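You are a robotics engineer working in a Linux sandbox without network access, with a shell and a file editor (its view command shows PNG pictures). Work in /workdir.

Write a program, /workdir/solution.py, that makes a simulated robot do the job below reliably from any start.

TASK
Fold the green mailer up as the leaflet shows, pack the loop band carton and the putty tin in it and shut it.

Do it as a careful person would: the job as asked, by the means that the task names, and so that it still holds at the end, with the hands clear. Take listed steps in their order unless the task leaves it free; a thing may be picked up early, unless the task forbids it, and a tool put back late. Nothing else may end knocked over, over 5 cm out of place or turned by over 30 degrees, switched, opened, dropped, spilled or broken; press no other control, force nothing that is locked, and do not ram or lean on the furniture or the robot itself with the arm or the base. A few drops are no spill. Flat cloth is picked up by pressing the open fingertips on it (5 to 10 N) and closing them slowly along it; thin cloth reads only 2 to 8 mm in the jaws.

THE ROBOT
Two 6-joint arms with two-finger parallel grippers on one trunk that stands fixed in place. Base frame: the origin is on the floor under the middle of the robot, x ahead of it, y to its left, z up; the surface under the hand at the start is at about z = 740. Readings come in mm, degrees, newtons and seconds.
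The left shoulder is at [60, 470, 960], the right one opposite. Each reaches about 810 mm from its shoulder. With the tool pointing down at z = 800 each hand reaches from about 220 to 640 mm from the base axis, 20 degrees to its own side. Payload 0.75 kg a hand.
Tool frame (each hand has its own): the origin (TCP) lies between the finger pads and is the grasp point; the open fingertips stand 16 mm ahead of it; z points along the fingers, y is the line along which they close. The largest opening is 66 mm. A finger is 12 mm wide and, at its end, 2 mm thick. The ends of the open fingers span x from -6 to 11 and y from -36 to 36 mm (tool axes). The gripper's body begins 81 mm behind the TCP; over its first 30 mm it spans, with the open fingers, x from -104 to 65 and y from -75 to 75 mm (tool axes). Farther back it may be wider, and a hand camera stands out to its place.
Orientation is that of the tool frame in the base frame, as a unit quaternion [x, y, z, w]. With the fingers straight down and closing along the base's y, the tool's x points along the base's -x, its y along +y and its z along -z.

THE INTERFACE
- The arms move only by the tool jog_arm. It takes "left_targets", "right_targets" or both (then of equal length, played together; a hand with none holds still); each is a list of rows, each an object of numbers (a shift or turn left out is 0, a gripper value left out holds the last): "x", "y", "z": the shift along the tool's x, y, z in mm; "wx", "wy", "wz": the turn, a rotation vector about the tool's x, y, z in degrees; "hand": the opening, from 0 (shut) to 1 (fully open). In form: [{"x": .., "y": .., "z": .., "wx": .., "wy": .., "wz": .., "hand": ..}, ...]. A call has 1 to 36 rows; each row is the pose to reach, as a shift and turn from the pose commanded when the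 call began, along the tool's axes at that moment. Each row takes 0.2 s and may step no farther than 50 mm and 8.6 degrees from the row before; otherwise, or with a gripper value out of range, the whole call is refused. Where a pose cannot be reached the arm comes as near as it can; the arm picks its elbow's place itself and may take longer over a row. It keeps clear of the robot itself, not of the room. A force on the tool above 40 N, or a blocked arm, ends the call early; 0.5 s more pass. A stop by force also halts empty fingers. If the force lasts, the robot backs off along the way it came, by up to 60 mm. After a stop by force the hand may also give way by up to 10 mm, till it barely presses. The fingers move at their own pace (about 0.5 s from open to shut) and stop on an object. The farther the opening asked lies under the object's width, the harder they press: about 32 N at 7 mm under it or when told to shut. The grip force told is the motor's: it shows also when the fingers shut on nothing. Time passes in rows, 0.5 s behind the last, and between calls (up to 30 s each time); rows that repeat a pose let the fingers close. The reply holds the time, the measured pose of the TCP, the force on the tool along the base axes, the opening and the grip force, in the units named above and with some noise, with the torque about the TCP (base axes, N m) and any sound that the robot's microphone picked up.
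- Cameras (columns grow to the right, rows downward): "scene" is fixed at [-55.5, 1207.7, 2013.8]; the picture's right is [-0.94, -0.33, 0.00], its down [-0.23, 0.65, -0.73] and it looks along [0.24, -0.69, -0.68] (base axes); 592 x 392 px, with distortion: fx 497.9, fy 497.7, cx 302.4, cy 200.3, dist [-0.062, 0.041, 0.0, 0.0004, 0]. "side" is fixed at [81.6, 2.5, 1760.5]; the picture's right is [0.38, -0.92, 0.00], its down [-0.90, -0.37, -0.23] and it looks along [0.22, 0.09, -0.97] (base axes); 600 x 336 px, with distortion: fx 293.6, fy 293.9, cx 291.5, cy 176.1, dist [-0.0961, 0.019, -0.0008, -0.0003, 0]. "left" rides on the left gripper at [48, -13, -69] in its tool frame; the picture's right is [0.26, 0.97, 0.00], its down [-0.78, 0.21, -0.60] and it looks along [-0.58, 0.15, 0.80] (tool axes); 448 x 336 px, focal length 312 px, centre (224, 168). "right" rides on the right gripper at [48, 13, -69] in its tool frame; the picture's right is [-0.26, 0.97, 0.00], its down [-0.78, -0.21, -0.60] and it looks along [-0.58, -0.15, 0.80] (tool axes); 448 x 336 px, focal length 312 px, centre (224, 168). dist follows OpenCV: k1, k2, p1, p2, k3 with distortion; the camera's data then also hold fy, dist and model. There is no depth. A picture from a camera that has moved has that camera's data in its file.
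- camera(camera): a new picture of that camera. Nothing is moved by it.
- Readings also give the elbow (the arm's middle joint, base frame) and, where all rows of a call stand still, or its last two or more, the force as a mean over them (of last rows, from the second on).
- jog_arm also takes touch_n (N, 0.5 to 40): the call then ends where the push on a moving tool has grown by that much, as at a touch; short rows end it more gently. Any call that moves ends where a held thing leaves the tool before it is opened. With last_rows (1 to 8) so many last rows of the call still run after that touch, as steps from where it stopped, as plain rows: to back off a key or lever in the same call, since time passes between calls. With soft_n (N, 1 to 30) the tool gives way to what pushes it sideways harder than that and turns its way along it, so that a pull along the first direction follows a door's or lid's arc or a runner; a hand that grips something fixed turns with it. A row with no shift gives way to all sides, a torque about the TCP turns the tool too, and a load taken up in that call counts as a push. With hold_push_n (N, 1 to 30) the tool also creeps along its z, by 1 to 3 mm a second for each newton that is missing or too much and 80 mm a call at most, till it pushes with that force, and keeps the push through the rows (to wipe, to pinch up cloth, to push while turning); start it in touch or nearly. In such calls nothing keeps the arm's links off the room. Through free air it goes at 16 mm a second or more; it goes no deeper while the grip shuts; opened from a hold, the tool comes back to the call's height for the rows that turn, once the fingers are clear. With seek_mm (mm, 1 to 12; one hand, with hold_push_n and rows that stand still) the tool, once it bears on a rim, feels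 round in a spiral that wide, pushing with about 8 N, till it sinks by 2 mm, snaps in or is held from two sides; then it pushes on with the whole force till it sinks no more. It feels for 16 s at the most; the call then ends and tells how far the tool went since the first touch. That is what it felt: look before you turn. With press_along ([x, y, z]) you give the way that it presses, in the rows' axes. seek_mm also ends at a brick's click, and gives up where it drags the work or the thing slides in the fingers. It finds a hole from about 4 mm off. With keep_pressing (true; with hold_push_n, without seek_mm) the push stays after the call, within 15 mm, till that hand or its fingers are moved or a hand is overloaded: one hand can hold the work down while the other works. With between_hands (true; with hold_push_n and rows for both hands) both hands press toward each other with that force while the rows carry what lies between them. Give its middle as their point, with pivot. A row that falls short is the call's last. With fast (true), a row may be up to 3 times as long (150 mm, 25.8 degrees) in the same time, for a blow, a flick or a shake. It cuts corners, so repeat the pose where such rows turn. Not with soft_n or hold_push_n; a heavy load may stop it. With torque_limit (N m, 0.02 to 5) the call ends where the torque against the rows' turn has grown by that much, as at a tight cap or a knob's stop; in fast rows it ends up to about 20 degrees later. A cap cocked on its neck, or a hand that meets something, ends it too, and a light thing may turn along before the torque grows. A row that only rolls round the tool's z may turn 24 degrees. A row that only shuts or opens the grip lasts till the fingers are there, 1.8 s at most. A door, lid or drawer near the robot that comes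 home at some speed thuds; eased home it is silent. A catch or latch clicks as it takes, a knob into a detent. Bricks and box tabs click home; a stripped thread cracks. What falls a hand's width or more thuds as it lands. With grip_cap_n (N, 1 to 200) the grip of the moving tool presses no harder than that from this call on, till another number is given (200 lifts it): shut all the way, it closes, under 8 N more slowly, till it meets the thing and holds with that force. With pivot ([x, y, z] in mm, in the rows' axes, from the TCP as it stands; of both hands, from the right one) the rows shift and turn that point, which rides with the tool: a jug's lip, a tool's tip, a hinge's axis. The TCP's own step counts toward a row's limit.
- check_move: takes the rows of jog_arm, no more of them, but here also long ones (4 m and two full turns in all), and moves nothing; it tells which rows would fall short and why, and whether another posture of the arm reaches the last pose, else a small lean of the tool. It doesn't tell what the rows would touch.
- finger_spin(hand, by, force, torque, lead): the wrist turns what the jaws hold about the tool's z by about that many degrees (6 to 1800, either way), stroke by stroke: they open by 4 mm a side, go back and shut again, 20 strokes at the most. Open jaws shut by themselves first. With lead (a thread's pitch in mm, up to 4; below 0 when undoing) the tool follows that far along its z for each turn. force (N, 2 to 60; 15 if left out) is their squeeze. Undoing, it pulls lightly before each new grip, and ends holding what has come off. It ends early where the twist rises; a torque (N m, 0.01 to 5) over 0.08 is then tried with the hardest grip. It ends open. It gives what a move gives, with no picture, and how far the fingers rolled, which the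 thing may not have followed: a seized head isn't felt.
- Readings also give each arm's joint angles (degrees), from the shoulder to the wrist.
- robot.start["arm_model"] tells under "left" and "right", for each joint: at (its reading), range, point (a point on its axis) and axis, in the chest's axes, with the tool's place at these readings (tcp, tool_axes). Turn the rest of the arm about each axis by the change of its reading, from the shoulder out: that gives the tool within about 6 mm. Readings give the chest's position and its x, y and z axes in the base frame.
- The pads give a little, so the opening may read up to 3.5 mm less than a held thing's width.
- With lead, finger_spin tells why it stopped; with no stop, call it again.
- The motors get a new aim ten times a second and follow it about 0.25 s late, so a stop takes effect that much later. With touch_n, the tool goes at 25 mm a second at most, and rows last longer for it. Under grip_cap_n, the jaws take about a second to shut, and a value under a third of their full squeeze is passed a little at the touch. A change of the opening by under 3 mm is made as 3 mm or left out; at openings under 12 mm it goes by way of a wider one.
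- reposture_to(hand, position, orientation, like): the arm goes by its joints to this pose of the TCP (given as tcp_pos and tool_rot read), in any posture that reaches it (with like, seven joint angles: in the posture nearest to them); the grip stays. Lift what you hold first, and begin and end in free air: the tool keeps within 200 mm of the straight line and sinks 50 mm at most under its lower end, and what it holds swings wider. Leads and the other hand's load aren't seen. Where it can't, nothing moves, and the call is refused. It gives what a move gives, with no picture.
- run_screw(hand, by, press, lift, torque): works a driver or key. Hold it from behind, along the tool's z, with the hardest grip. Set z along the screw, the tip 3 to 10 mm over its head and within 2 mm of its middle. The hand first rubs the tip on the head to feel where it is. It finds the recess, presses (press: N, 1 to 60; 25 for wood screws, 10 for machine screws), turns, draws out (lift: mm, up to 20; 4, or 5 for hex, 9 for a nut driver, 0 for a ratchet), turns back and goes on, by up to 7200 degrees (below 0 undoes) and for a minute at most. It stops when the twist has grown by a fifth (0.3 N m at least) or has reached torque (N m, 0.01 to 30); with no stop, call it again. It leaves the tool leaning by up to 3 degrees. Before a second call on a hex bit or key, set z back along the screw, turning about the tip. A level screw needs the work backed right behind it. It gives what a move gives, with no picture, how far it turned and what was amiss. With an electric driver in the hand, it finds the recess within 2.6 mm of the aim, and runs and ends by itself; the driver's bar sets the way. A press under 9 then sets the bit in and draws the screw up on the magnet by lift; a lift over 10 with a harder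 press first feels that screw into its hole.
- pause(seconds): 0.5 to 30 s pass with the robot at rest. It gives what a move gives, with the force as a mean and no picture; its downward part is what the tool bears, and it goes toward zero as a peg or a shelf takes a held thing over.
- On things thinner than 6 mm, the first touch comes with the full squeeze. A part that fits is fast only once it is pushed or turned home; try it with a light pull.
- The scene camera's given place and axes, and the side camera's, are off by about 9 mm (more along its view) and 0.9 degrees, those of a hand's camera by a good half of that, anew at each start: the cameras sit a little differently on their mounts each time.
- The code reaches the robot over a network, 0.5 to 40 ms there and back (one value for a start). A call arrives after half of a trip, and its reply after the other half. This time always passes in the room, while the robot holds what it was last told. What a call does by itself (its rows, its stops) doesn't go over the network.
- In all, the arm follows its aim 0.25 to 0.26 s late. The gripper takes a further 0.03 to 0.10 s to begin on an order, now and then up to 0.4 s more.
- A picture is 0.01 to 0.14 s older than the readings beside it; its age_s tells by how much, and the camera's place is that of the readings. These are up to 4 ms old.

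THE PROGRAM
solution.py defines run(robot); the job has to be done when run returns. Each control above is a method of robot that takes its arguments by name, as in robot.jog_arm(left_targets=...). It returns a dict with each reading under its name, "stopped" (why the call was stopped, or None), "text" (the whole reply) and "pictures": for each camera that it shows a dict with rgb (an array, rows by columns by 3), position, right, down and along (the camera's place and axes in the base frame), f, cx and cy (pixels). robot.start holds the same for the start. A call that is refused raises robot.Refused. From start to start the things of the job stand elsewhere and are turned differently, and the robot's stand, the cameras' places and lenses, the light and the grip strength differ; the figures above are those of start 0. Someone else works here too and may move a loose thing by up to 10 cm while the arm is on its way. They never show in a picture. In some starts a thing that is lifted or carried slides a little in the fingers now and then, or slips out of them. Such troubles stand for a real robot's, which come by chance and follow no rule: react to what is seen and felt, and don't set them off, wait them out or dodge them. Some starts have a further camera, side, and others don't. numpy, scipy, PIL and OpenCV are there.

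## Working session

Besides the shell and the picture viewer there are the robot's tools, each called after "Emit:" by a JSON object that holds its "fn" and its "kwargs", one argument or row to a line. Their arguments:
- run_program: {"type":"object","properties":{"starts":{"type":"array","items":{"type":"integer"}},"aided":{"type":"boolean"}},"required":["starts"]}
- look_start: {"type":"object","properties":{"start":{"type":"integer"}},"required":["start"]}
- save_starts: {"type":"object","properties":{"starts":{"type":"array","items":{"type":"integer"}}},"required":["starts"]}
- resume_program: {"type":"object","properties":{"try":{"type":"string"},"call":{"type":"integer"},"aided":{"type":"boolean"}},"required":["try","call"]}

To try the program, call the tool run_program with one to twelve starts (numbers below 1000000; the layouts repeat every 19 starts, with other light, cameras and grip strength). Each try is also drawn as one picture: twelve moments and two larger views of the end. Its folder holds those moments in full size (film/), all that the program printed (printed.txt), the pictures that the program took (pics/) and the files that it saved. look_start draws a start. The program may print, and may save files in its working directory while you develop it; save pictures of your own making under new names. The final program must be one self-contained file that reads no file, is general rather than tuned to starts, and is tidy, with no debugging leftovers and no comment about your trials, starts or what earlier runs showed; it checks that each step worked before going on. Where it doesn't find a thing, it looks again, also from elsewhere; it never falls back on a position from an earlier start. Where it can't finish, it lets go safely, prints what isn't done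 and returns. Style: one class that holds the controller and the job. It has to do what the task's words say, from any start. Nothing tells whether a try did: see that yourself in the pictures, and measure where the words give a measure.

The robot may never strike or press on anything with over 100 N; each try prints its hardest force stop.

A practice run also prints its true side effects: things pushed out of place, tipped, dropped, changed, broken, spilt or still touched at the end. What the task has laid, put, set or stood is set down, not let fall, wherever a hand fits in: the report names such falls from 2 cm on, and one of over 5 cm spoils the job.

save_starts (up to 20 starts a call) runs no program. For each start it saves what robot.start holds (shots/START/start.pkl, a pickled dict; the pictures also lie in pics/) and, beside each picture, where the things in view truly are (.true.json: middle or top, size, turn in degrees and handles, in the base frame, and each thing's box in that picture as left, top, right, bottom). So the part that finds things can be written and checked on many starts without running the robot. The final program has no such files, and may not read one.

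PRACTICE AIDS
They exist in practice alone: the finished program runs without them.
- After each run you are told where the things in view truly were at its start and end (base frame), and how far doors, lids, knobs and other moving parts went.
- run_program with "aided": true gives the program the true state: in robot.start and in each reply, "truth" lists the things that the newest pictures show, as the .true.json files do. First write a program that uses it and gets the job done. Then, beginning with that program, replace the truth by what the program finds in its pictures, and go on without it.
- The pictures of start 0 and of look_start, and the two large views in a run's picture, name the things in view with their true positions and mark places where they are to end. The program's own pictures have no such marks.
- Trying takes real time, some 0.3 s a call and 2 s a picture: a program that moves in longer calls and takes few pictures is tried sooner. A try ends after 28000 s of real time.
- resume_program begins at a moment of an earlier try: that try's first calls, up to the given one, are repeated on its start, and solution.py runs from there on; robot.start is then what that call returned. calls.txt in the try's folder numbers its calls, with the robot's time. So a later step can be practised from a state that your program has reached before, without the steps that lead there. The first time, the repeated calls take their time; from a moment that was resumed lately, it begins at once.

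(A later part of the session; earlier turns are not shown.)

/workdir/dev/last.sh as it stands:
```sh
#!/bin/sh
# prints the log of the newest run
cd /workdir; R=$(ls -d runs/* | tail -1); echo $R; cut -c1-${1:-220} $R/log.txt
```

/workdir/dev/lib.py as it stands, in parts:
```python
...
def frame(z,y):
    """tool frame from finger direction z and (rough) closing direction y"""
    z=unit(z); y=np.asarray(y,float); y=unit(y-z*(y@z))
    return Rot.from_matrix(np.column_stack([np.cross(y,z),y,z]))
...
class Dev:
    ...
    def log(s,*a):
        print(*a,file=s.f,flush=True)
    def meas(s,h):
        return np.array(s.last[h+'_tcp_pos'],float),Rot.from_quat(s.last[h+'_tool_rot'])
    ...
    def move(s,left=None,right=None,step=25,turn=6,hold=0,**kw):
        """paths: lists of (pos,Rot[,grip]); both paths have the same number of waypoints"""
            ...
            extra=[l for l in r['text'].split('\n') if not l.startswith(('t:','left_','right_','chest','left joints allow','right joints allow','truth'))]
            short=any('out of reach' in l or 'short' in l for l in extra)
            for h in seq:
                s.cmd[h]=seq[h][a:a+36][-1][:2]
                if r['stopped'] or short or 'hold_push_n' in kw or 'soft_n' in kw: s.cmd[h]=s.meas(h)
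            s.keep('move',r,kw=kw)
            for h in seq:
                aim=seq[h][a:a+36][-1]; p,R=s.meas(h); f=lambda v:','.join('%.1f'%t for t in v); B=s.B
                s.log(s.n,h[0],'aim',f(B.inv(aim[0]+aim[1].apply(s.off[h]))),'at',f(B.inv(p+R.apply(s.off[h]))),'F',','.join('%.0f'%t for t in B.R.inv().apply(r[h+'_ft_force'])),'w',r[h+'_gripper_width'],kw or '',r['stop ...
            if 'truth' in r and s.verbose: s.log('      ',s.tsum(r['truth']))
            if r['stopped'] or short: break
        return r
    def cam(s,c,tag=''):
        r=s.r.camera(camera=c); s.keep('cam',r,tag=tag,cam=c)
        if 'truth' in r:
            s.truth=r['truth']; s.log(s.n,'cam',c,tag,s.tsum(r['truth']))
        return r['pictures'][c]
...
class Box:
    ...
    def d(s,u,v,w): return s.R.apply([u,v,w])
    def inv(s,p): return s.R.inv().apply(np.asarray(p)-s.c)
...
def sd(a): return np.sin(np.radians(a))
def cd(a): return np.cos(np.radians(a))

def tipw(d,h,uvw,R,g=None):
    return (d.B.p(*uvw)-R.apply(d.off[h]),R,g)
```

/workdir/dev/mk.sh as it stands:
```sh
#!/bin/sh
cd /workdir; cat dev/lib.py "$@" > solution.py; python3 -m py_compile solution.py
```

Emit:
{"fn": "run_program", "kwargs": {
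  "starts": [16],
  "aided": true
}}

```text
start 16: the program ran to its end; ended at 22 s after 16 calls; force stops 0; side effects: none; picture: runs/005_start16/film.png
truly, at the start (base frame, mm): green mailer middle [311.0, -11.0, 741.0], turned -88.0 degrees; loop band carton middle [234.0, 358.0, 749.0], turned -5.0 degrees; green mailer inside top [315.0, -11.0, 743.0], turned -88.0 degrees; putty tin middle [430.0, -255.0, 749.0], turned 87.0 degrees; green mailer right outer wall middle [314.0, -141.0, 741.0], turned to 0.0 degrees (shut 90.0, open 0.0); green mailer right back ear middle [406.0, -131.0, 741.0], turned to 0.0 degrees (shut 90.0, open 0.0); green mailer right wall top middle [315.0, -176.0, 741.0], turned to 0.0 degrees (shut 90.0, open 0.0); green mailer back wall middle [404.0, -8.0, 741.0], turned to -0.0 degrees (shut 90.0, open 0.0); green mailer right inner wall middle [316.0, -210.0, 741.0], turned to 0.0 degrees (shut 90.0, open 0.0); green mailer right front ear middle [222.0, -136.0, 741.0], turned to -0.0 degrees (shut 90.0, open 0.0); green mailer front wall middle [218.0, -13.0, 741.0], turned to 0.0 degrees (shut 90.0, open 0.0); green mailer left outer wall middle [307.0, 119.0, 741.0], turned to 0.0 degrees (shut 90.0, open 0.0); green mailer left wall top middle [306.0, 154.0, 741.0], turned to 0.0 degrees (shut 90.0, open 0.0); green mailer left back ear middle [399.0, 114.0, 741.0], turned to 0.0 degrees (shut 90.0, open 0.0); green mailer left inner wall middle [305.0, 188.0, 741.0], turned to 0.0 degrees (shut 90.0, open 0.0); green mailer right lid wing middle [499.0, -116.0, 741.0], turned to 0.0 degrees (shut 90.0, open 0.0)
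truly, at the end (base frame, mm): green mailer middle [315.0, -36.0, 742.0], turned -82.0 degrees; loop band carton middle [234.0, 357.0, 749.0], turned -5.0 degrees; green mailer inside top [319.0, -35.0, 743.0], turned -82.0 degrees; putty tin middle [430.0, -255.0, 749.0], turned 87.0 degrees; green mailer left inner wall middle [288.0, 161.0, 742.0], turned to -0.0 degrees (shut 90.0, open 0.0); green mailer left wall top middle [292.0, 127.0, 742.0], turned to -0.0 degrees (shut 90.0, open 0.0); green mailer back wall middle [407.0, -23.0, 742.0], turned to -0.0 degrees (shut 90.0, open 0.0); green mailer front wall middle [223.0, -49.0, 742.0], turned to 0.1 degrees (shut 90.0, open 0.0); green mailer left outer wall middle [297.0, 93.0, 742.0], turned to 0.0 degrees (shut 90.0, open 0.0); green mailer right outer wall middle [332.0, -165.0, 742.0], turned to 0.0 degrees (shut 90.0, open 0.0); green mailer left back ear middle [389.0, 98.0, 742.0], turned to 0.0 degrees (shut 90.0, open 0.0); green mailer left front ear middle [207.0, 73.0, 742.0], turned to 0.0 degrees (shut 90.0, open 0.0); green mailer right back ear middle [422.0, -145.0, 742.0], turned to 0.0 degrees (shut 90.0, open 0.0); green mailer right front ear middle [240.0, -170.0, 742.0], turned to 0.0 degrees (shut 90.0, open 0.0); green mailer right wall top middle [337.0, -199.0, 742.0], turned to -0.0 degrees (shut 90.0, open 0.0); green mailer lid middle [497.0, -11.0, 742.0], turned to -0.0 degrees (shut 90.0, open 0.0)
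truly, parts that move: green mailer right outer wall turns from 90 (shut) to 0 (open) degrees: 0 at the start, 0 to 0 on the way, 0 at the end; green mailer right back ear turns from 90 (shut) to 0 (open) degrees: 0 at the start, 0 to 0 on the way, 0 at the end; green mailer right wall top turns from 90 (shut) to 0 (open) degrees: 0 at the start, 0 to 0 on the way, -0 at the end; green mailer back wall turns from 90 (shut) to 0 (open) degrees: -0 at the start, -0 to -0 on the way, -0 at the end; green mailer right inner wall turns from 90 (shut) to 0 (open) degrees: 0 at the start, 0 to 0 on the way, -0 at the end; green mailer right front ear turns from 90 (shut) to 0 (open) degrees: -0 at the start, -0 to -0 on the way, 0 at the end; green mailer front wall turns from 90 (shut) to 0 (open) degrees: 0 at the start, 0 to 0.1 on the way, 0.1 at the end; green mailer left outer wall turns from 90 (shut) to 0 (open) degrees: 0 at the start, 0 to 0.1 on the way, 0 at the end
```

```bash
cd /workdir && dev/last.sh; python3 dev/mont.py 5 s=0.9 c=2
```

```text
runs/005_start16
1 l aim -0.0,245.0,80.0 at 3.9,241.5,84.9 F 2,-1,3 w 65.9   
1 r aim 0.0,-20.0,60.0 at 3.2,-19.4,67.0 F 1,2,4 w 0.0   
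       @311,-11,741 y2 t0
2 l aim -0.0,245.0,25.0 at -2.2,242.7,27.8 F -5,2,6 w 65.9   
2 r aim 0.0,-20.0,25.0 at 3.3,-17.4,31.6 F 1,2,4 w 0.0   
       @311,-11,741 y2 t0
3 cam left  @311,-11,741 y2 t0
4 r aim 0.0,-20.0,-10.0 at 2.5,-18.1,-1.3 F -5,-8,12 w 0.0   
       @311,-10,741 y2 t0
5 l aim -0.0,245.0,-10.0 at -0.3,241.7,8.0 F -0,-1,2 w 65.9 {'touch_n': 4} stopped in row 13 (left hand): the force on the tool changed by as much as was asked; the commanded pose now lies on the row's line, as far along
       @311,-10,741 y2 t0
6 l aim -0.0,235.0,5.0 at -0.1,239.3,7.6 F -8,11,14 w 65.3   
       @312,-10,741 y2 t0
7 l aim -0.0,225.0,5.0 at 1.7,225.4,8.0 F -5,4,9 w 65.5   
       @312,-16,741 y4 t0
8 l aim 0.0,215.0,5.0 at 1.5,214.7,7.9 F -5,2,9 w 65.5   
       @313,-27,742 y6 t0
9 l aim 0.0,205.0,5.0 at 1.5,205.2,8.2 F -4,3,9 w 65.5   
       @315,-36,742 y8 t0
10 cam left  @315,-36,742 y8 t0
11 l aim 0.0,205.0,10.0 at 1.1,205.3,8.3 F 1,-2,-5 w 65.5   
       @315,-36,742 y8 t0
12 l aim 0.0,205.0,15.0 at 0.2,205.3,10.8 F 3,-2,-9 w 65.9   
       @315,-36,742 y8 t0
13 l aim 0.0,205.0,20.0 at 1.0,204.7,16.5 F 6,-3,-10 w 65.9   
       @315,-36,742 y8 t0
14 l aim 0.0,205.0,30.0 at 0.7,205.0,25.9 F 6,-2,-10 w 65.9   
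       @315,-36,742 y8 t0
15 cam left  @315,-36,742 y8 t0
16 cam scene  @315,-36,742 y8 t0
(706, 1066, 3)
```

View /workdir/dev/a.png

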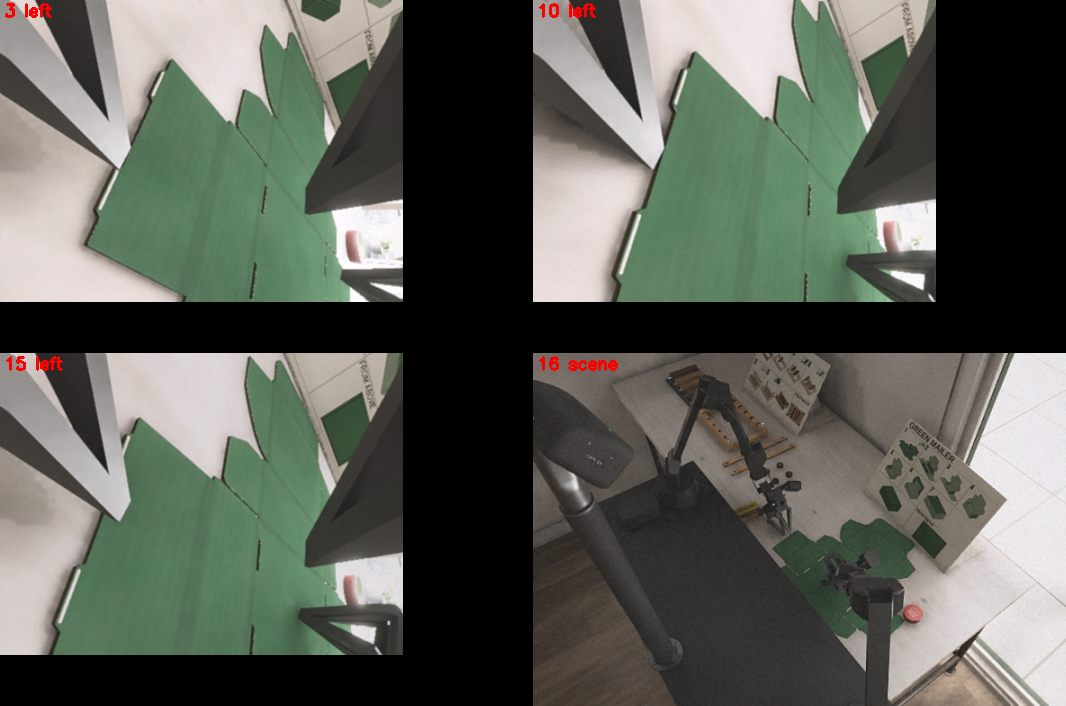

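```bash
cd /workdir && cat >> dev/lib.py <<'EOF'
def at(d,h):
    p,R=d.meas(h); return d.B.inv(p+R.apply(d.off[h]))
def press(d,h,n,keep=True,rows=4,dirn=(0,0,-1)):
    R=d.cmd[h][1]
    kw=dict(hold_push_n=n,press_along=[float(t) for t in R.inv().apply(dirn)])
    if keep: kw['keep_pressing']=True
    return d.move(**{h:d.cmd[h]},hold=rows,**kw)
EOF
cat > dev/e3.py <<'EOF'
def main(d):
    B=d.B
    Rr=frame(B.d(0.2,0.45,-1),B.d(0,1,0))
    d.off['left']=np.array([1.5,33,16])
    L=lambda uvw,R,g=1.0: tipw(d,'left',uvw,R,g)
    Rt=lambda uvw,R=Rr,g=0.0: tipw(d,'right',uvw,R,g)
    e=35
    Rl=frame(B.d(0,-cd(e),-sd(e)),B.d(0,1,-1))   # +y finger is the lower one
    d.move(left=L((0,248,80),Rl),right=Rt((0,0,60)))
    d.move(left=L((0,248,25),Rl),right=Rt((0,0,15)))
    d.move(right=Rt((0,0,-25)),step=2,touch_n=4)
    press(d,'right',15,rows=8)
    d.move(left=L((0,248,-10),Rl),step=2,touch_n=4)
    z=at(d,'left')[2]-2
    for v in (235,228,221,214):
        d.move(left=L((0,v,z),Rl),hold=2,step=3)
    d.cam('left')
    for w in (5,10,15,25):
        d.move(left=L((0,214,z+w),Rl),hold=2,step=3)
    d.cam('left')
EOF
dev/mk.sh dev/e3.py
```

```text
(no output)
```

Emit:
{"fn": "run_program", "kwargs": {
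  "starts": [16],
  "aided": true
}}

```text
start 16: the program ran to its end; ended at 22 s after 15 calls; force stops 0; side effects: pack box is still touched; picture: runs/006_start16/film.png
truly, at the start (base frame, mm): green mailer middle [311.0, -11.0, 741.0], turned -88.0 degrees; loop band carton middle [234.0, 358.0, 749.0], turned -5.0 degrees; green mailer inside top [315.0, -11.0, 743.0], turned -88.0 degrees; putty tin middle [430.0, -255.0, 749.0], turned 87.0 degrees; green mailer right outer wall middle [314.0, -141.0, 741.0], turned to 0.0 degrees (shut 90.0, open 0.0); green mailer right back ear middle [406.0, -131.0, 741.0], turned to 0.0 degrees (shut 90.0, open 0.0); green mailer right wall top middle [315.0, -176.0, 741.0], turned to 0.0 degrees (shut 90.0, open 0.0); green mailer back wall middle [404.0, -8.0, 741.0], turned to -0.0 degrees (shut 90.0, open 0.0); green mailer right inner wall middle [316.0, -210.0, 741.0], turned to 0.0 degrees (shut 90.0, open 0.0); green mailer right front ear middle [222.0, -136.0, 741.0], turned to -0.0 degrees (shut 90.0, open 0.0); green mailer front wall middle [218.0, -13.0, 741.0], turned to 0.0 degrees (shut 90.0, open 0.0); green mailer left outer wall middle [307.0, 119.0, 741.0], turned to 0.0 degrees (shut 90.0, open 0.0); green mailer left wall top middle [306.0, 154.0, 741.0], turned to 0.0 degrees (shut 90.0, open 0.0); green mailer left back ear middle [399.0, 114.0, 741.0], turned to 0.0 degrees (shut 90.0, open 0.0); green mailer left inner wall middle [305.0, 188.0, 741.0], turned to 0.0 degrees (shut 90.0, open 0.0); green mailer right lid wing middle [499.0, -116.0, 741.0], turned to 0.0 degrees (shut 90.0, open 0.0)
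truly, at the end (base frame, mm): green mailer middle [315.0, -5.0, 741.0], turned -89.0 degrees; loop band carton middle [234.0, 358.0, 749.0], turned -5.0 degrees; green mailer inside top [319.0, -5.0, 743.0], turned -89.0 degrees; putty tin middle [430.0, -255.0, 749.0], turned 87.0 degrees; green mailer left inner wall middle [310.0, 194.0, 742.0], turned to -0.0 degrees (shut 90.0, open 0.0); green mailer left wall top middle [311.0, 160.0, 742.0], turned to -0.0 degrees (shut 90.0, open 0.0); green mailer back wall middle [408.0, -3.0, 741.0], turned to 0.0 degrees (shut 90.0, open 0.0); green mailer front wall middle [222.0, -7.0, 742.0], turned to 0.1 degrees (shut 90.0, open 0.0); green mailer left outer wall middle [311.0, 125.0, 741.0], turned to 0.0 degrees (shut 90.0, open 0.0); green mailer right outer wall middle [318.0, -135.0, 741.0], turned to 0.0 degrees (shut 90.0, open 0.0); green mailer left front ear middle [220.0, 115.0, 742.0], turned to 0.0 degrees (shut 90.0, open 0.0); green mailer right back ear middle [409.0, -125.0, 742.0], turned to 0.0 degrees (shut 90.0, open 0.0); green mailer right front ear middle [226.0, -130.0, 742.0], turned to 0.0 degrees (shut 90.0, open 0.0); green mailer left back ear middle [403.0, 120.0, 742.0], turned to 0.0 degrees (shut 90.0, open 0.0); green mailer right wall top middle [319.0, -170.0, 742.0], turned to -0.0 degrees (shut 90.0, open 0.0); green mailer lid middle [499.0, 0.0, 741.0], turned to -0.0 degrees (shut 90.0, open 0.0)
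truly, parts that move: green mailer right outer wall turns from 90 (shut) to 0 (open) degrees: 0 at the start, 0 to 0 on the way, 0 at the end; green mailer right back ear turns from 90 (shut) to 0 (open) degrees: 0 at the start, 0 to 0 on the way, 0 at the end; green mailer right wall top turns from 90 (shut) to 0 (open) degrees: 0 at the start, 0 to 0 on the way, -0 at the end; green mailer back wall turns from 90 (shut) to 0 (open) degrees: -0 at the start, -0 to -0 on the way, 0 at the end; green mailer right inner wall turns from 90 (shut) to 0 (open) degrees: 0 at the start, 0 to 0 on the way, 0 at the end; green mailer right front ear turns from 90 (shut) to 0 (open) degrees: -0 at the start, -0 to -0 on the way, 0 at the end; green mailer front wall turns from 90 (shut) to 0 (open) degrees: 0 at the start, 0 to 0.1 on the way, 0.1 at the end; green mailer left outer wall turns from 90 (shut) to 0 (open) degrees: 0 at the start, 0 to 0 on the way, 0 at the end
```

```bash
cd /workdir && dev/last.sh 400; python3 dev/mont.py 6 s=0.9 c=2
```

```text
runs/006_start16
1 l aim 0.0,248.0,80.0 at 3.6,244.2,84.0 F 2,-1,3 w 65.9   
1 r aim -0.0,-0.0,60.0 at 2.9,1.4,66.8 F 1,2,4 w 0.0   
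       @311,-11,741 y2 t0
2 l aim 0.0,248.0,25.0 at -2.4,245.7,27.5 F -5,2,5 w 65.9   
2 r aim 0.0,0.0,15.0 at 3.6,1.7,20.4 F -1,-0,4 w 0.0   
       @311,-11,741 y2 t0
3 r aim 0.0,0.0,-25.0 at 1.6,2.6,-1.5 F 1,0,-1 w 0.0 {'touch_n': 4} stopped in row 13 (right hand): the force on the tool changed by as much as was asked; the commanded pose now lies on the row's line, as far along as the tool got ["stopped in row 13 (right hand): the force on the tool changed by as much as was asked; the commanded pose now lies on the row's line, as far along as the tool got"]
       @311,-10,741 y2 t0
4 r aim 1.6,2.6,-1.5 at 5.2,8.3,-1.9 F -6,-10,15 w 0.0 {'hold_push_n': 15, 'press_along': [0.19803949623638106, -0.4036432511503977, 0.8932258861739159], 'keep_pressing': True}  
       @314,-6,741 y1 t0
5 l aim 0.0,248.0,-10.0 at -3.0,245.9,26.1 F -1,1,-4 w 65.9 {'touch_n': 4} stopped in row 3 (left hand): the force on the tool changed by as much as was asked; the commanded pose now lies on the row's line, as far along as the tool got ["stopped in row 3 (left hand): the force on the tool changed by as much as was asked; the commanded pose now lies on the row's line, as far along as the tool got"]
       @314,-6,741 y1 t0
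6 l aim -0.0,235.0,24.1 at -0.2,235.1,26.5 F -4,4,6 w 65.9   
       @314,-5,741 y1 t0
7 l aim -0.0,228.0,24.1 at -0.5,229.1,26.4 F -5,3,3 w 65.9   
       @314,-5,741 y1 t0
8 l aim 0.0,221.0,24.1 at -0.8,222.1,26.0 F -6,3,4 w 65.9   
       @314,-5,741 y1 t0
9 l aim 0.0,214.0,24.1 at 0.0,215.2,25.6 F -4,4,4 w 65.9   
       @314,-5,741 y1 t0
10 cam left  @314,-5,741 y1 t0
11 l aim 0.0,214.0,29.1 at -0.9,215.9,25.3 F 1,0,-10 w 65.9   
       @314,-5,741 y1 t0
12 l aim 0.0,214.0,34.1 at 0.1,215.3,30.9 F 4,-1,-9 w 65.9   
       @314,-5,741 y1 t0
13 l aim 0.0,214.0,39.1 at 1.0,214.8,36.7 F 5,-3,-10 w 65.9   
       @315,-5,741 y1 t0
14 l aim 0.0,214.0,49.1 at 1.4,213.8,46.6 F 6,-3,-8 w 65.9   
       @315,-5,741 y1 t0
15 cam left  @315,-5,741 y1 t0
(302, 806, 3)
```

View /workdir/dev/a.png

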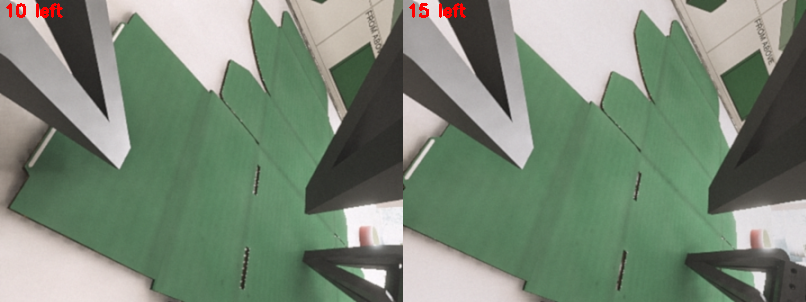

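```bash
cd /workdir && sed -i "s/,kw or '',r\['stopped'\] or '',extra or '')/,' '.join(k for k in kw),(r['stopped'] or '')[:70],[e[:150] for e in extra if not e.startswith('stopped')] or '')/" dev/lib.py && cat > dev/e3.py <<'EOF'
def main(d):
    B=d.B
    Rr=frame(B.d(0.2,0.45,-1),B.d(0,1,0))
    d.off['left']=np.array([1.5,33,16])
    L=lambda uvw,R,g=1.0: tipw(d,'left',uvw,R,g)
    Rt=lambda uvw,R=Rr,g=0.0: tipw(d,'right',uvw,R,g)
    e=35
    Rl=frame(B.d(0,-cd(e),-sd(e)),B.d(0,1,-1))   # +y finger is the lower one
    d.move(left=L((0,250,80),Rl),right=Rt((0,0,60)))
    d.move(left=L((0,250,25),Rl),right=Rt((0,0,15)))
    d.move(right=Rt((0,0,-6)),step=4)
    d.move(right=Rt((-7,-12,-22)),step=4,hold=2)
    z=3
    d.move(left=L((0,250,z),Rl),step=4)
    for v in (235,228,221,214):
        d.move(left=L((0,v,z),Rl),hold=2,step=3)
    d.cam('left')
    for w in (5,10,15,25):
        d.move(left=L((0,214,z+w),Rl),hold=2,step=3)
    d.cam('left')
EOF
dev/mk.sh dev/e3.py
```

```text
(no output)
```

Emit:
{"fn": "run_program", "kwargs": {
  "starts": [16],
  "aided": true
}}

```text
start 16: the program ran to its end; ended at 21 s after 15 calls; force stops 0; side effects: pack box is still touched; picture: runs/007_start16/film.png
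truly, at the start (base frame, mm): green mailer middle [311.0, -11.0, 741.0], turned -88.0 degrees; loop band carton middle [234.0, 358.0, 749.0], turned -5.0 degrees; green mailer inside top [315.0, -11.0, 743.0], turned -88.0 degrees; putty tin middle [430.0, -255.0, 749.0], turned 87.0 degrees; green mailer right outer wall middle [314.0, -141.0, 741.0], turned to 0.0 degrees (shut 90.0, open 0.0); green mailer right back ear middle [406.0, -131.0, 741.0], turned to 0.0 degrees (shut 90.0, open 0.0); green mailer right wall top middle [315.0, -176.0, 741.0], turned to 0.0 degrees (shut 90.0, open 0.0); green mailer back wall middle [404.0, -8.0, 741.0], turned to -0.0 degrees (shut 90.0, open 0.0); green mailer right inner wall middle [316.0, -210.0, 741.0], turned to 0.0 degrees (shut 90.0, open 0.0); green mailer right front ear middle [222.0, -136.0, 741.0], turned to -0.0 degrees (shut 90.0, open 0.0); green mailer front wall middle [218.0, -13.0, 741.0], turned to 0.0 degrees (shut 90.0, open 0.0); green mailer left outer wall middle [307.0, 119.0, 741.0], turned to 0.0 degrees (shut 90.0, open 0.0); green mailer left wall top middle [306.0, 154.0, 741.0], turned to 0.0 degrees (shut 90.0, open 0.0); green mailer left back ear middle [399.0, 114.0, 741.0], turned to 0.0 degrees (shut 90.0, open 0.0); green mailer left inner wall middle [305.0, 188.0, 741.0], turned to 0.0 degrees (shut 90.0, open 0.0); green mailer right lid wing middle [499.0, -116.0, 741.0], turned to 0.0 degrees (shut 90.0, open 0.0)
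truly, at the end (base frame, mm): green mailer middle [313.0, -15.0, 741.0], turned -88.0 degrees; loop band carton middle [234.0, 358.0, 749.0], turned -5.0 degrees; green mailer inside top [317.0, -15.0, 743.0], turned -88.0 degrees; putty tin middle [430.0, -255.0, 749.0], turned 87.0 degrees; green mailer left inner wall middle [306.0, 184.0, 742.0], turned to 0.6 degrees (shut 90.0, open 0.0); green mailer left wall top middle [307.0, 150.0, 742.0], turned to 0.6 degrees (shut 90.0, open 0.0); green mailer back wall middle [406.0, -12.0, 741.0], turned to 0.0 degrees (shut 90.0, open 0.0); green mailer left outer wall middle [308.0, 115.0, 741.0], turned to 0.0 degrees (shut 90.0, open 0.0); green mailer front wall middle [220.0, -18.0, 742.0], turned to 0.1 degrees (shut 90.0, open 0.0); green mailer left front ear middle [217.0, 104.0, 742.0], turned to 0.1 degrees (shut 90.0, open 0.0); green mailer right outer wall middle [317.0, -145.0, 742.0], turned to 0.4 degrees (shut 90.0, open 0.0); green mailer right back ear middle [408.0, -135.0, 742.0], turned to 0.2 degrees (shut 90.0, open 0.0); green mailer right front ear middle [225.0, -140.0, 742.0], turned to 0.0 degrees (shut 90.0, open 0.0); green mailer left back ear middle [400.0, 110.0, 742.0], turned to 0.1 degrees (shut 90.0, open 0.0); green mailer right wall top middle [318.0, -180.0, 742.0], turned to -0.0 degrees (shut 90.0, open 0.0); green mailer lid middle [497.0, -9.0, 741.0], turned to -0.0 degrees (shut 90.0, open 0.0)
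truly, parts that move: green mailer right outer wall turns from 90 (shut) to 0 (open) degrees: 0 at the start, 0 to 0.4 on the way, 0.4 at the end; green mailer right back ear turns from 90 (shut) to 0 (open) degrees: 0 at the start, 0 to 0.2 on the way, 0.2 at the end; green mailer right wall top turns from 90 (shut) to 0 (open) degrees: 0 at the start, 0 to 0 on the way, -0 at the end; green mailer back wall turns from 90 (shut) to 0 (open) degrees: -0 at the start, -0 to -0 on the way, 0 at the end; green mailer right inner wall turns from 90 (shut) to 0 (open) degrees: 0 at the start, 0 to 0 on the way, 0 at the end; green mailer right front ear turns from 90 (shut) to 0 (open) degrees: -0 at the start, -0 to -0 on the way, 0 at the end; green mailer front wall turns from 90 (shut) to 0 (open) degrees: 0 at the start, 0 to 0.1 on the way, 0.1 at the end; green mailer left outer wall turns from 90 (shut) to 0 (open) degrees: 0 at the start, 0 to 0.6 on the way, 0 at the end
```

```bash
cd /workdir && dev/last.sh 400; python3 dev/mont.py 7 s=0.9 c=2
```

```text
runs/007_start16
1 l aim -0.0,250.0,80.0 at 3.6,246.2,84.7 F 2,-1,3 w 65.9   
1 r aim -0.0,-0.0,60.0 at 3.0,1.1,67.0 F 1,2,4 w 0.0   
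       @311,-11,741 y2 t0
2 l aim -0.0,250.0,25.0 at -1.8,247.7,27.4 F -5,2,5 w 65.9   
2 r aim 0.0,0.0,15.0 at 1.8,1.7,19.6 F -2,-3,4 w 0.0   
       @311,-11,741 y2 t0
3 r aim 0.0,0.0,-6.0 at 1.6,1.2,-1.3 F -3,-5,6 w 0.0   
       @311,-11,741 y2 t0
4 r aim -7.0,-12.0,-22.0 at 1.0,2.3,-1.5 F 4,6,13 w 0.0   
       @311,-11,741 y2 t0
5 l aim -0.0,250.0,3.0 at -1.5,247.7,7.8 F -6,5,11 w 65.5   
       @311,-11,741 y2 t0
6 l aim -0.0,235.0,3.0 at 4.4,240.3,7.7 F -6,12,12 w 65.3   
       @311,-11,741 y2 t0
7 l aim -0.0,228.0,3.0 at 6.3,234.5,7.9 F -6,13,12 w 65.5   
       @311,-11,741 y2 t0
8 l aim 0.0,221.0,3.0 at 9.0,229.4,7.7 F -6,17,16 w 65.7   
       @311,-12,741 y2 t0
9 l aim 0.0,214.0,3.0 at 10.8,226.6,8.1 F -6,21,16 w 65.5   
       @312,-15,741 y2 t0
10 cam left  @312,-15,741 y2 t0
11 l aim 0.0,214.0,8.0 at 10.5,226.1,8.3 F -2,16,4 w 65.9   
       @313,-15,741 y2 t0
12 l aim 0.0,214.0,13.0 at 9.2,225.9,9.1 F 2,10,-9 w 65.9   
       @313,-15,741 y2 t0
13 l aim 0.0,214.0,18.0 at 9.0,225.5,12.7 F 5,10,-10 w 65.9   
       @313,-15,741 y2 t0 LIW:1.3 LOW:0.6 LWT:1.3
14 l aim 0.0,214.0,28.0 at -1.2,212.1,25.8 F 2,-1,-8 w 65.9   
       @313,-15,741 y2 t0 LIW:0.6 LWT:0.6
15 cam left  @313,-15,741 y2 t0 LIW:0.6 LWT:0.6
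(302, 806, 3)
```

View /workdir/dev/a.png

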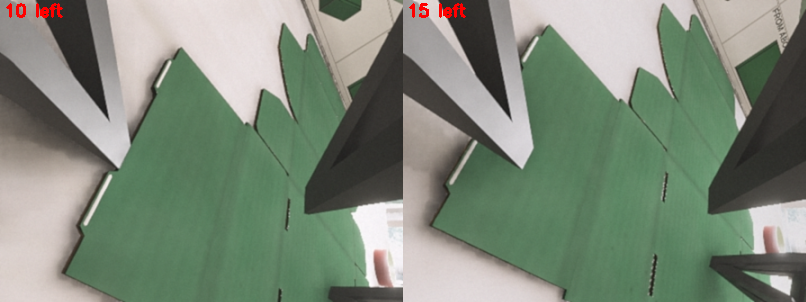

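```bash
cd /workdir && cat > dev/e3.py <<'EOF'
def main(d):
    B=d.B
    Rr=frame(B.d(0.2,0.45,-1),B.d(0,1,0))
    d.off['left']=np.array([1.5,33,16])
    L=lambda uvw,R,g=1.0: tipw(d,'left',uvw,R,g)
    Rt=lambda uvw,R=Rr,g=0.0: tipw(d,'right',uvw,R,g)
    e=60
    Rl=frame(B.d(0,-cd(e),-sd(e)),B.d(0,1,-1))   # +y finger is the lower one
    d.move(left=L((0,250,80),Rl),right=Rt((0,0,60)))
    d.move(left=L((0,250,25),Rl),right=Rt((0,0,15)))
    d.move(right=Rt((0,0,-6)),step=4)
    d.move(right=Rt((-9,-15,-28)),step=4,hold=2)
    d.cam('left')
    for e,push in ((60,215),(45,215),(70,220)):
        Rl=frame(B.d(0,-cd(e),-sd(e)),B.d(0,1,-1))
        d.move(left=L((0,250,25),Rl))
        d.move(left=L((0,250,-5),Rl),step=4)
        z=at(d,'left')[2]
        d.move(left=[L((0,245,z-3),Rl),L((-5,push,z-2),Rl)],step=4)
        d.move(left=[L((-5,push,z+15),Rl)],step=5)
        d.move(left=[L((-5,push-3,z+25),Rl)],step=5)
        d.move(left=[L((-5,push-10,z+40),Rl)],step=5)
        d.cam('left')
        d.move(left=[L((0,260,z+40),Rl)],step=10)
EOF
dev/mk.sh dev/e3.py
```

```text
(no output)
```

Emit:
{"fn": "run_program", "kwargs": {
  "starts": [16],
  "aided": true
}}

```text
start 16: the program ran to its end; ended at 42 s after 29 calls; force stops 3, the hardest at 48 N; side effects: none; picture: runs/008_start16/film.png
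truly, at the start (base frame, mm): green mailer middle [311.0, -11.0, 741.0], turned -88.0 degrees; loop band carton middle [234.0, 358.0, 749.0], turned -5.0 degrees; green mailer inside top [315.0, -11.0, 743.0], turned -88.0 degrees; putty tin middle [430.0, -255.0, 749.0], turned 87.0 degrees; green mailer right outer wall middle [314.0, -141.0, 741.0], turned to 0.0 degrees (shut 90.0, open 0.0); green mailer right back ear middle [406.0, -131.0, 741.0], turned to 0.0 degrees (shut 90.0, open 0.0); green mailer right wall top middle [315.0, -176.0, 741.0], turned to 0.0 degrees (shut 90.0, open 0.0); green mailer back wall middle [404.0, -8.0, 741.0], turned to -0.0 degrees (shut 90.0, open 0.0); green mailer right inner wall middle [316.0, -210.0, 741.0], turned to 0.0 degrees (shut 90.0, open 0.0); green mailer right front ear middle [222.0, -136.0, 741.0], turned to -0.0 degrees (shut 90.0, open 0.0); green mailer front wall middle [218.0, -13.0, 741.0], turned to 0.0 degrees (shut 90.0, open 0.0); green mailer left outer wall middle [307.0, 119.0, 741.0], turned to 0.0 degrees (shut 90.0, open 0.0); green mailer left wall top middle [306.0, 154.0, 741.0], turned to 0.0 degrees (shut 90.0, open 0.0); green mailer left back ear middle [399.0, 114.0, 741.0], turned to 0.0 degrees (shut 90.0, open 0.0); green mailer left inner wall middle [305.0, 188.0, 741.0], turned to 0.0 degrees (shut 90.0, open 0.0); green mailer right lid wing middle [499.0, -116.0, 741.0], turned to 0.0 degrees (shut 90.0, open 0.0)
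truly, at the end (base frame, mm): green mailer middle [311.0, -11.0, 741.0], turned -88.0 degrees; loop band carton middle [234.0, 358.0, 749.0], turned -5.0 degrees; green mailer inside top [315.0, -11.0, 743.0], turned -88.0 degrees; putty tin middle [430.0, -255.0, 749.0], turned 87.0 degrees; green mailer left inner wall middle [306.0, 188.0, 742.0], turned to -0.4 degrees (shut 90.0, open 0.0); green mailer back wall middle [404.0, -9.0, 741.0], turned to -0.0 degrees (shut 90.0, open 0.0); green mailer left wall top middle [307.0, 153.0, 742.0], turned to -0.3 degrees (shut 90.0, open 0.0); green mailer front wall middle [218.0, -14.0, 742.0], turned to 0.0 degrees (shut 90.0, open 0.0); green mailer left outer wall middle [308.0, 119.0, 742.0], turned to 0.6 degrees (shut 90.0, open 0.0); green mailer right outer wall middle [315.0, -141.0, 742.0], turned to 0.0 degrees (shut 90.0, open 0.0); green mailer right back ear middle [406.0, -131.0, 742.0], turned to 0.0 degrees (shut 90.0, open 0.0); green mailer right front ear middle [223.0, -136.0, 742.0], turned to 0.0 degrees (shut 90.0, open 0.0); green mailer left front ear middle [216.0, 108.0, 742.0], turned to 0.0 degrees (shut 90.0, open 0.0); green mailer left back ear middle [399.0, 113.0, 742.0], turned to 0.0 degrees (shut 90.0, open 0.0); green mailer right wall top middle [316.0, -176.0, 742.0], turned to -0.0 degrees (shut 90.0, open 0.0); green mailer lid middle [496.0, -6.0, 741.0], turned to -0.0 degrees (shut 90.0, open 0.0)
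truly, parts that move: green mailer right outer wall turns from 90 (shut) to 0 (open) degrees: 0 at the start, 0 to 0 on the way, 0 at the end; green mailer right back ear turns from 90 (shut) to 0 (open) degrees: 0 at the start, 0 to 0 on the way, 0 at the end; green mailer right wall top turns from 90 (shut) to 0 (open) degrees: 0 at the start, 0 to 0 on the way, -0 at the end; green mailer back wall turns from 90 (shut) to 0 (open) degrees: -0 at the start, -0 to -0 on the way, -0 at the end; green mailer right inner wall turns from 90 (shut) to 0 (open) degrees: 0 at the start, 0 to 0 on the way, 0 at the end; green mailer right front ear turns from 90 (shut) to 0 (open) degrees: -0 at the start, -0 to -0 on the way, 0 at the end; green mailer front wall turns from 90 (shut) to 0 (open) degrees: 0 at the start, 0 to 0 on the way, 0 at the end; green mailer left outer wall turns from 90 (shut) to 0 (open) degrees: 0 at the start, 0 to 1.7 on the way, 0.6 at the end
```

```bash
cd /workdir && dev/last.sh 400 | tail -n +10 | paste -s | sed 's/\t       @/ @/g; s/\t/\n/g'; python3 dev/mont.py 8 s=0.8 c=4
```

```text
4 r aim -9.0,-15.0,-28.0 at 1.6,3.0,-1.5 F 3,4,20 w 0.0    @311,-11,741 y2 t0
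5 cam left  @311,-11,741 y2 t0
6 l aim -0.0,250.0,25.0 at 2.0,246.1,29.6 F 2,-1,3 w 65.9    @311,-11,741 y2 t0
7 l aim -0.0,250.0,-5.0 at 2.3,246.4,5.0 F -7,9,24 w 65.7    @311,-11,741 y2 t0
8 l aim -5.0,215.0,3.0 at -2.9,227.4,4.8 F -12,23,18 w 65.9    @311,-11,741 y2 t0
9 l aim -5.0,215.0,20.0 at -3.7,227.5,11.5 F 2,6,-8 w 65.9    @311,-11,741 y2 t0 LIW:1.3 LOW:1.7 LWT:1.4
10 l aim -5.0,212.0,30.0 at -4.4,226.0,21.2 F -0,10,-7 w 65.9    @311,-12,741 y2 t0 LIW:6.6 LOW:0.8 LWT:6.6
11 l aim -5.0,205.0,45.0 at -8.4,207.5,40.9 F -1,0,-8 w 65.9    @311,-12,741 y2 t0 LOW:0.7
12 cam left  @311,-12,741 y2 t0 LOW:0.7
13 l aim -0.0,260.0,45.0 at 0.8,256.0,44.3 F 6,-6,-7 w 65.9    @311,-12,741 y2 t0 LOW:0.6
14 l aim -0.0,250.0,25.0 at 2.7,245.6,29.7 F 2,-1,4 w 65.9    @311,-12,741 y2 t0 LOW:0.6
15 l aim -0.0,250.0,-5.0 at 0.2,247.6,6.9 F 1,2,5 w 65.3  stopped in row 8 (left hand): the force on the tool passed its limit a ['stops so far: 1, the hardest at 44 N'] @311,-12,741 y2 t0 LOW:0.6
16 l aim -5.0,215.0,4.9 at -0.0,247.1,7.2 F 1,1,4 w 65.7  stopped in row 7 (left hand): the force on the tool passed its limit a ['stops so far: 2, the hardest at 48 N'] @311,-12,741 y2 t0 LOW:0.6
17 l aim -5.0,215.0,21.9 at -10.7,219.5,16.1 F 0,2,-7 w 65.9   ['stops so far: 2, the hardest at 48 N'] @311,-11,741 y2 t0 LOW:0.6
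18 l aim -5.0,212.0,31.9 at -10.7,216.1,25.5 F -2,2,-7 w 65.9   ['stops so far: 2, the hardest at 48 N'] @311,-11,741 y2 t0 LOW:0.6
19 l aim -5.0,205.0,46.9 at -10.5,209.0,40.8 F -1,2,-8 w 65.9   ['stops so far: 2, the hardest at 48 N'] @311,-11,741 y2 t0 LOW:0.6
20 cam left  @311,-11,741 y2 t0 LOW:0.6
21 l aim -0.0,260.0,46.9 at -1.2,258.7,43.3 F 6,-4,-7 w 65.9   ['stops so far: 2, the hardest at 48 N'] @311,-11,741 y2 t0 LOW:0.6
22 l aim -0.0,250.0,25.0 at -2.9,251.9,24.7 F -5,6,3 w 65.9   ['stops so far: 2, the hardest at 48 N'] @311,-11,741 y2 t0 LOW:0.6
23 l aim -0.0,250.0,-5.0 at -1.4,251.3,2.6 F -9,14,32 w 65.9   ['stops so far: 2, the hardest at 48 N'] @311,-11,741 y2 t0 LOW:0.6
24 l aim -5.0,220.0,0.6 at -1.8,251.6,2.6 F 3,-0,7 w 65.9  stopped in row 6 (left hand): the force on the tool passed its limit a ['stops so far: 3, the hardest at 48 N'] @311,-11,741 y2 t0 LOW:0.6
25 l aim -5.0,220.0,17.6 at -7.2,224.7,12.0 F -2,0,-6 w 65.9   ['stops so far: 3, the hardest at 48 N'] @311,-11,741 y2 t0 LOW:0.6
26 l aim -5.0,217.0,27.6 at -8.6,221.7,21.1 F -1,1,-8 w 65.9   ['stops so far: 3, the hardest at 48 N'] @311,-11,741 y2 t0 LOW:0.6
27 l aim -5.0,210.0,42.6 at -8.3,215.4,34.8 F -0,1,-9 w 65.9   ['stops so far: 3, the hardest at 48 N'] @311,-11,741 y2 t0 LOW:0.6
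28 cam left  @311,-11,741 y2 t0 LOW:0.6
29 l aim -0.0,260.0,42.6 at -0.6,258.9,39.6 F 8,-6,-6 w 65.9   ['stops so far: 3, the hardest at 48 N'] @311,-11,741 y2 t0 LOW:0.6
(269, 1432, 3)
```

View /workdir/dev/a.png

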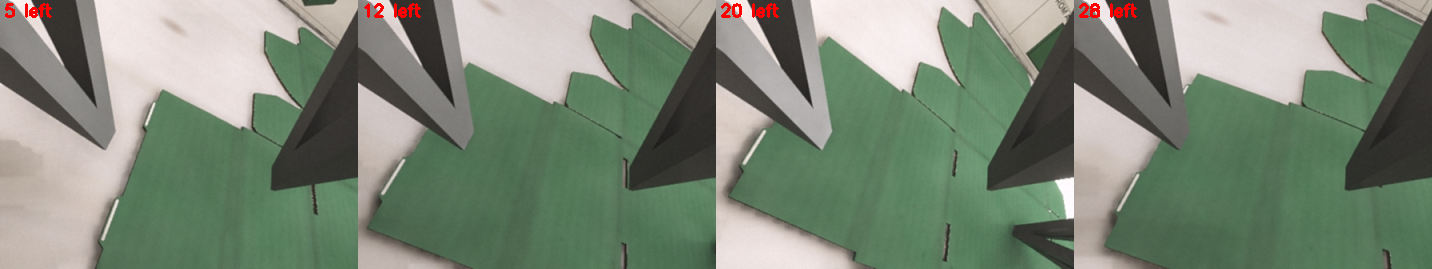

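```bash
cd /workdir && sed -i "s/if not e.startswith('stopped')/if not e.startswith('stop')/; s/if 'truth' in r and s.verbose: s.log('      ',s.tsum(r\['truth'\]))/if 'truth' in r and s.verbose: s.log('>>',s.tsum(r['truth']))/" dev/lib.py && cat > dev/last.sh <<'EOF'
#!/bin/bash
# prints the log of the newest run from line $1 on
cd /workdir; R=$(ls -d runs/* | tail -1); echo $R; paste -s $R/log.txt | sed 's/\t>>/ >>/g; s/\t/\n/g; s/  */ /g' | tail -n +${1:-1} | cut -c1-${2:-260}
EOF
cat > dev/e3.py <<'EOF'
def main(d):
    B=d.B
    Rr=frame(B.d(0.2,0.45,-1),B.d(0,1,0))
    d.off['left']=np.array([1.5,33,16])
    L=lambda uvw,R,g=1.0: tipw(d,'left',uvw,R,g)
    Rt=lambda uvw,R=Rr,g=0.0: tipw(d,'right',uvw,R,g)
    e=60
    Rl=frame(B.d(0,-cd(e),-sd(e)),B.d(0,1,-1))   # +y finger is the lower one
    d.move(left=L((0,250,80),Rl),right=Rt((0,-40,60)))
    d.move(left=L((0,250,25),Rl),right=Rt((0,-40,15)))
    d.move(right=Rt((0,-40,-6)),step=4)
    d.move(right=Rt((-9,-55,-26)),step=4,hold=2)
    d.cam('left')
    for u in (30,0):
        d.move(left=L((u,245,25),Rl))
        d.move(left=[L((u,245,1),Rl),L((u-3,218,2),Rl)],step=4)
        d.cam('left')
        d.move(left=[L((u-3,218,20),Rl),L((u-3,208,38),Rl),L((u-3,188,52),Rl),L((u-3,165,56),Rl)],step=40)
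        d.cam('left')
        d.move(left=[L((u,165,100),Rl),L((u,260,100),Rl)],step=20)
        d.cam('left')
EOF
dev/mk.sh dev/e3.py
```

```text
(no output)
```

Emit:
{"fn": "run_program", "kwargs": {
  "starts": [16],
  "aided": true
}}

```text
start 16: the program ran to its end; ended at 23 s after 19 calls; force stops 2, the hardest at 40 N; side effects: pack box is still touched; picture: runs/009_start16/film.png
truly, at the start (base frame, mm): green mailer middle [311.0, -11.0, 741.0], turned -88.0 degrees; loop band carton middle [234.0, 358.0, 749.0], turned -5.0 degrees; green mailer inside top [315.0, -11.0, 743.0], turned -88.0 degrees; putty tin middle [430.0, -255.0, 749.0], turned 87.0 degrees; green mailer right outer wall middle [314.0, -141.0, 741.0], turned to 0.0 degrees (shut 90.0, open 0.0); green mailer right back ear middle [406.0, -131.0, 741.0], turned to 0.0 degrees (shut 90.0, open 0.0); green mailer right wall top middle [315.0, -176.0, 741.0], turned to 0.0 degrees (shut 90.0, open 0.0); green mailer back wall middle [404.0, -8.0, 741.0], turned to -0.0 degrees (shut 90.0, open 0.0); green mailer right inner wall middle [316.0, -210.0, 741.0], turned to 0.0 degrees (shut 90.0, open 0.0); green mailer right front ear middle [222.0, -136.0, 741.0], turned to -0.0 degrees (shut 90.0, open 0.0); green mailer front wall middle [218.0, -13.0, 741.0], turned to 0.0 degrees (shut 90.0, open 0.0); green mailer left outer wall middle [307.0, 119.0, 741.0], turned to 0.0 degrees (shut 90.0, open 0.0); green mailer left wall top middle [306.0, 154.0, 741.0], turned to 0.0 degrees (shut 90.0, open 0.0); green mailer left back ear middle [399.0, 114.0, 741.0], turned to 0.0 degrees (shut 90.0, open 0.0); green mailer left inner wall middle [305.0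, 188.0, 741.0], turned to 0.0 degrees (shut 90.0, open 0.0); green mailer right lid wing middle [499.0, -116.0, 741.0], turned to 0.0 degrees (shut 90.0, open 0.0)
truly, at the end (base frame, mm): green mailer middle [311.0, -10.0, 741.0], turned -88.0 degrees; loop band carton middle [234.0, 358.0, 749.0], turned -5.0 degrees; green mailer inside top [315.0, -10.0, 743.0], turned -88.0 degrees; putty tin middle [430.0, -255.0, 749.0], turned 87.0 degrees; green mailer right outer wall middle [315.0, -140.0, 742.0], turned to 0.0 degrees (shut 90.0, open 0.0); green mailer back wall middle [404.0, -8.0, 741.0], turned to 0.0 degrees (shut 90.0, open 0.0); green mailer front wall middle [219.0, -13.0, 742.0], turned to 0.0 degrees (shut 90.0, open 0.0); green mailer right back ear middle [406.0, -130.0, 742.0], turned to 0.0 degrees (shut 90.0, open 0.0); green mailer right wall top middle [316.0, -175.0, 742.0], turned to -0.0 degrees (shut 90.0, open 0.0); green mailer right front ear middle [223.0, -135.0, 742.0], turned to 0.0 degrees (shut 90.0, open 0.0); green mailer left inner wall middle [306.0, 189.0, 741.0], turned to -0.0 degrees (shut 90.0, open 0.0); green mailer left wall top middle [307.0, 154.0, 741.0], turned to -0.0 degrees (shut 90.0, open 0.0); green mailer right inner wall middle [317.0, -209.0, 742.0], turned to -0.0 degrees (shut 90.0, open 0.0); green mailer left outer wall middle [308.0, 120.0, 741.0], turned to 0.0 degrees (shut 90.0, open 0.0); green mailer lid middle [496.0, -5.0, 741.0], turned to -0.0 degrees (shut 90.0, open 0.0); green mailer left front ear middle [216.0, 110.0, 742.0], turned to 0.0 degrees (shut 90.0, open 0.0)
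truly, parts that move: green mailer right outer wall turns from 90 (shut) to 0 (open) degrees: 0 at the start, 0 to 0 on the way, 0 at the end; green mailer right back ear turns from 90 (shut) to 0 (open) degrees: 0 at the start, 0 to 0 on the way, 0 at the end; green mailer right wall top turns from 90 (shut) to 0 (open) degrees: 0 at the start, 0 to 0 on the way, -0 at the end; green mailer back wall turns from 90 (shut) to 0 (open) degrees: -0 at the start, -0 to -0 on the way, 0 at the end; green mailer right inner wall turns from 90 (shut) to 0 (open) degrees: 0 at the start, 0 to 0 on the way, -0 at the end; green mailer right front ear turns from 90 (shut) to 0 (open) degrees: -0 at the start, -0 to -0 on the way, 0 at the end; green mailer front wall turns from 90 (shut) to 0 (open) degrees: 0 at the start, 0 to 0 on the way, 0 at the end; green mailer left outer wall turns from 90 (shut) to 0 (open) degrees: 0 at the start, 0 to 0 on the way, 0 at the end
```

```bash
cd /workdir && dev/last.sh 6; python3 dev/mont.py 9 7-30 s=1 c=3
```

```text
runs/009_start16
4 r aim -9.0,-55.0,-26.0 at 1.2,-35.0,-0.2 F 5,5,14 w 0.0 >> @311,-10,741 y2 t0
5 cam left @311,-10,741 y2 t0
6 l aim 30.0,245.0,25.0 at 27.8,244.2,27.1 F -8,4,3 w 65.9 >> @311,-10,741 y2 t0
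7 l aim 27.0,218.0,2.0 at 32.1,235.2,5.2 F 2,-1,-1 w 65.9 stopped in row 13 (left hand): the force on the tool passed its limit >> @311,-10,741 y2 t0
8 cam left @311,-10,741 y2 t0
9 l aim 27.0,165.0,56.0 at 25.2,167.4,55.2 F -6,5,2 w 65.9 >> @311,-10,741 y2 t0
10 cam left @311,-10,741 y2 t0
11 l aim 30.0,260.0,100.0 at 31.1,259.8,95.9 F 9,-6,-4 w 65.9 >> @311,-10,741 y2 t0
12 cam left @311,-10,741 y2 t0
13 l aim -0.0,245.0,25.0 at 2.7,244.2,29.9 F 2,-1,3 w 65.9 >> @311,-10,741 y2 t0
14 l aim -3.0,218.0,2.0 at 1.3,244.1,4.7 F 0,-1,2 w 65.9 stopped in row 12 (left hand): the force on the tool passed its limit >> @311,-10,741 y2 t0
15 cam left @311,-10,741 y2 t0
16 l aim -3.0,165.0,56.0 at -6.8,168.0,54.5 F -5,5,1 w 65.9 >> @311,-10,741 y2 t0
17 cam left @311,-10,741 y2 t0
18 l aim -0.0,260.0,100.0 at -0.1,259.1,98.8 F 8,-5,-4 w 65.9 >> @311,-10,741 y2 t0
19 cam left @311,-10,741 y2 t0
(672, 1344, 3)
```

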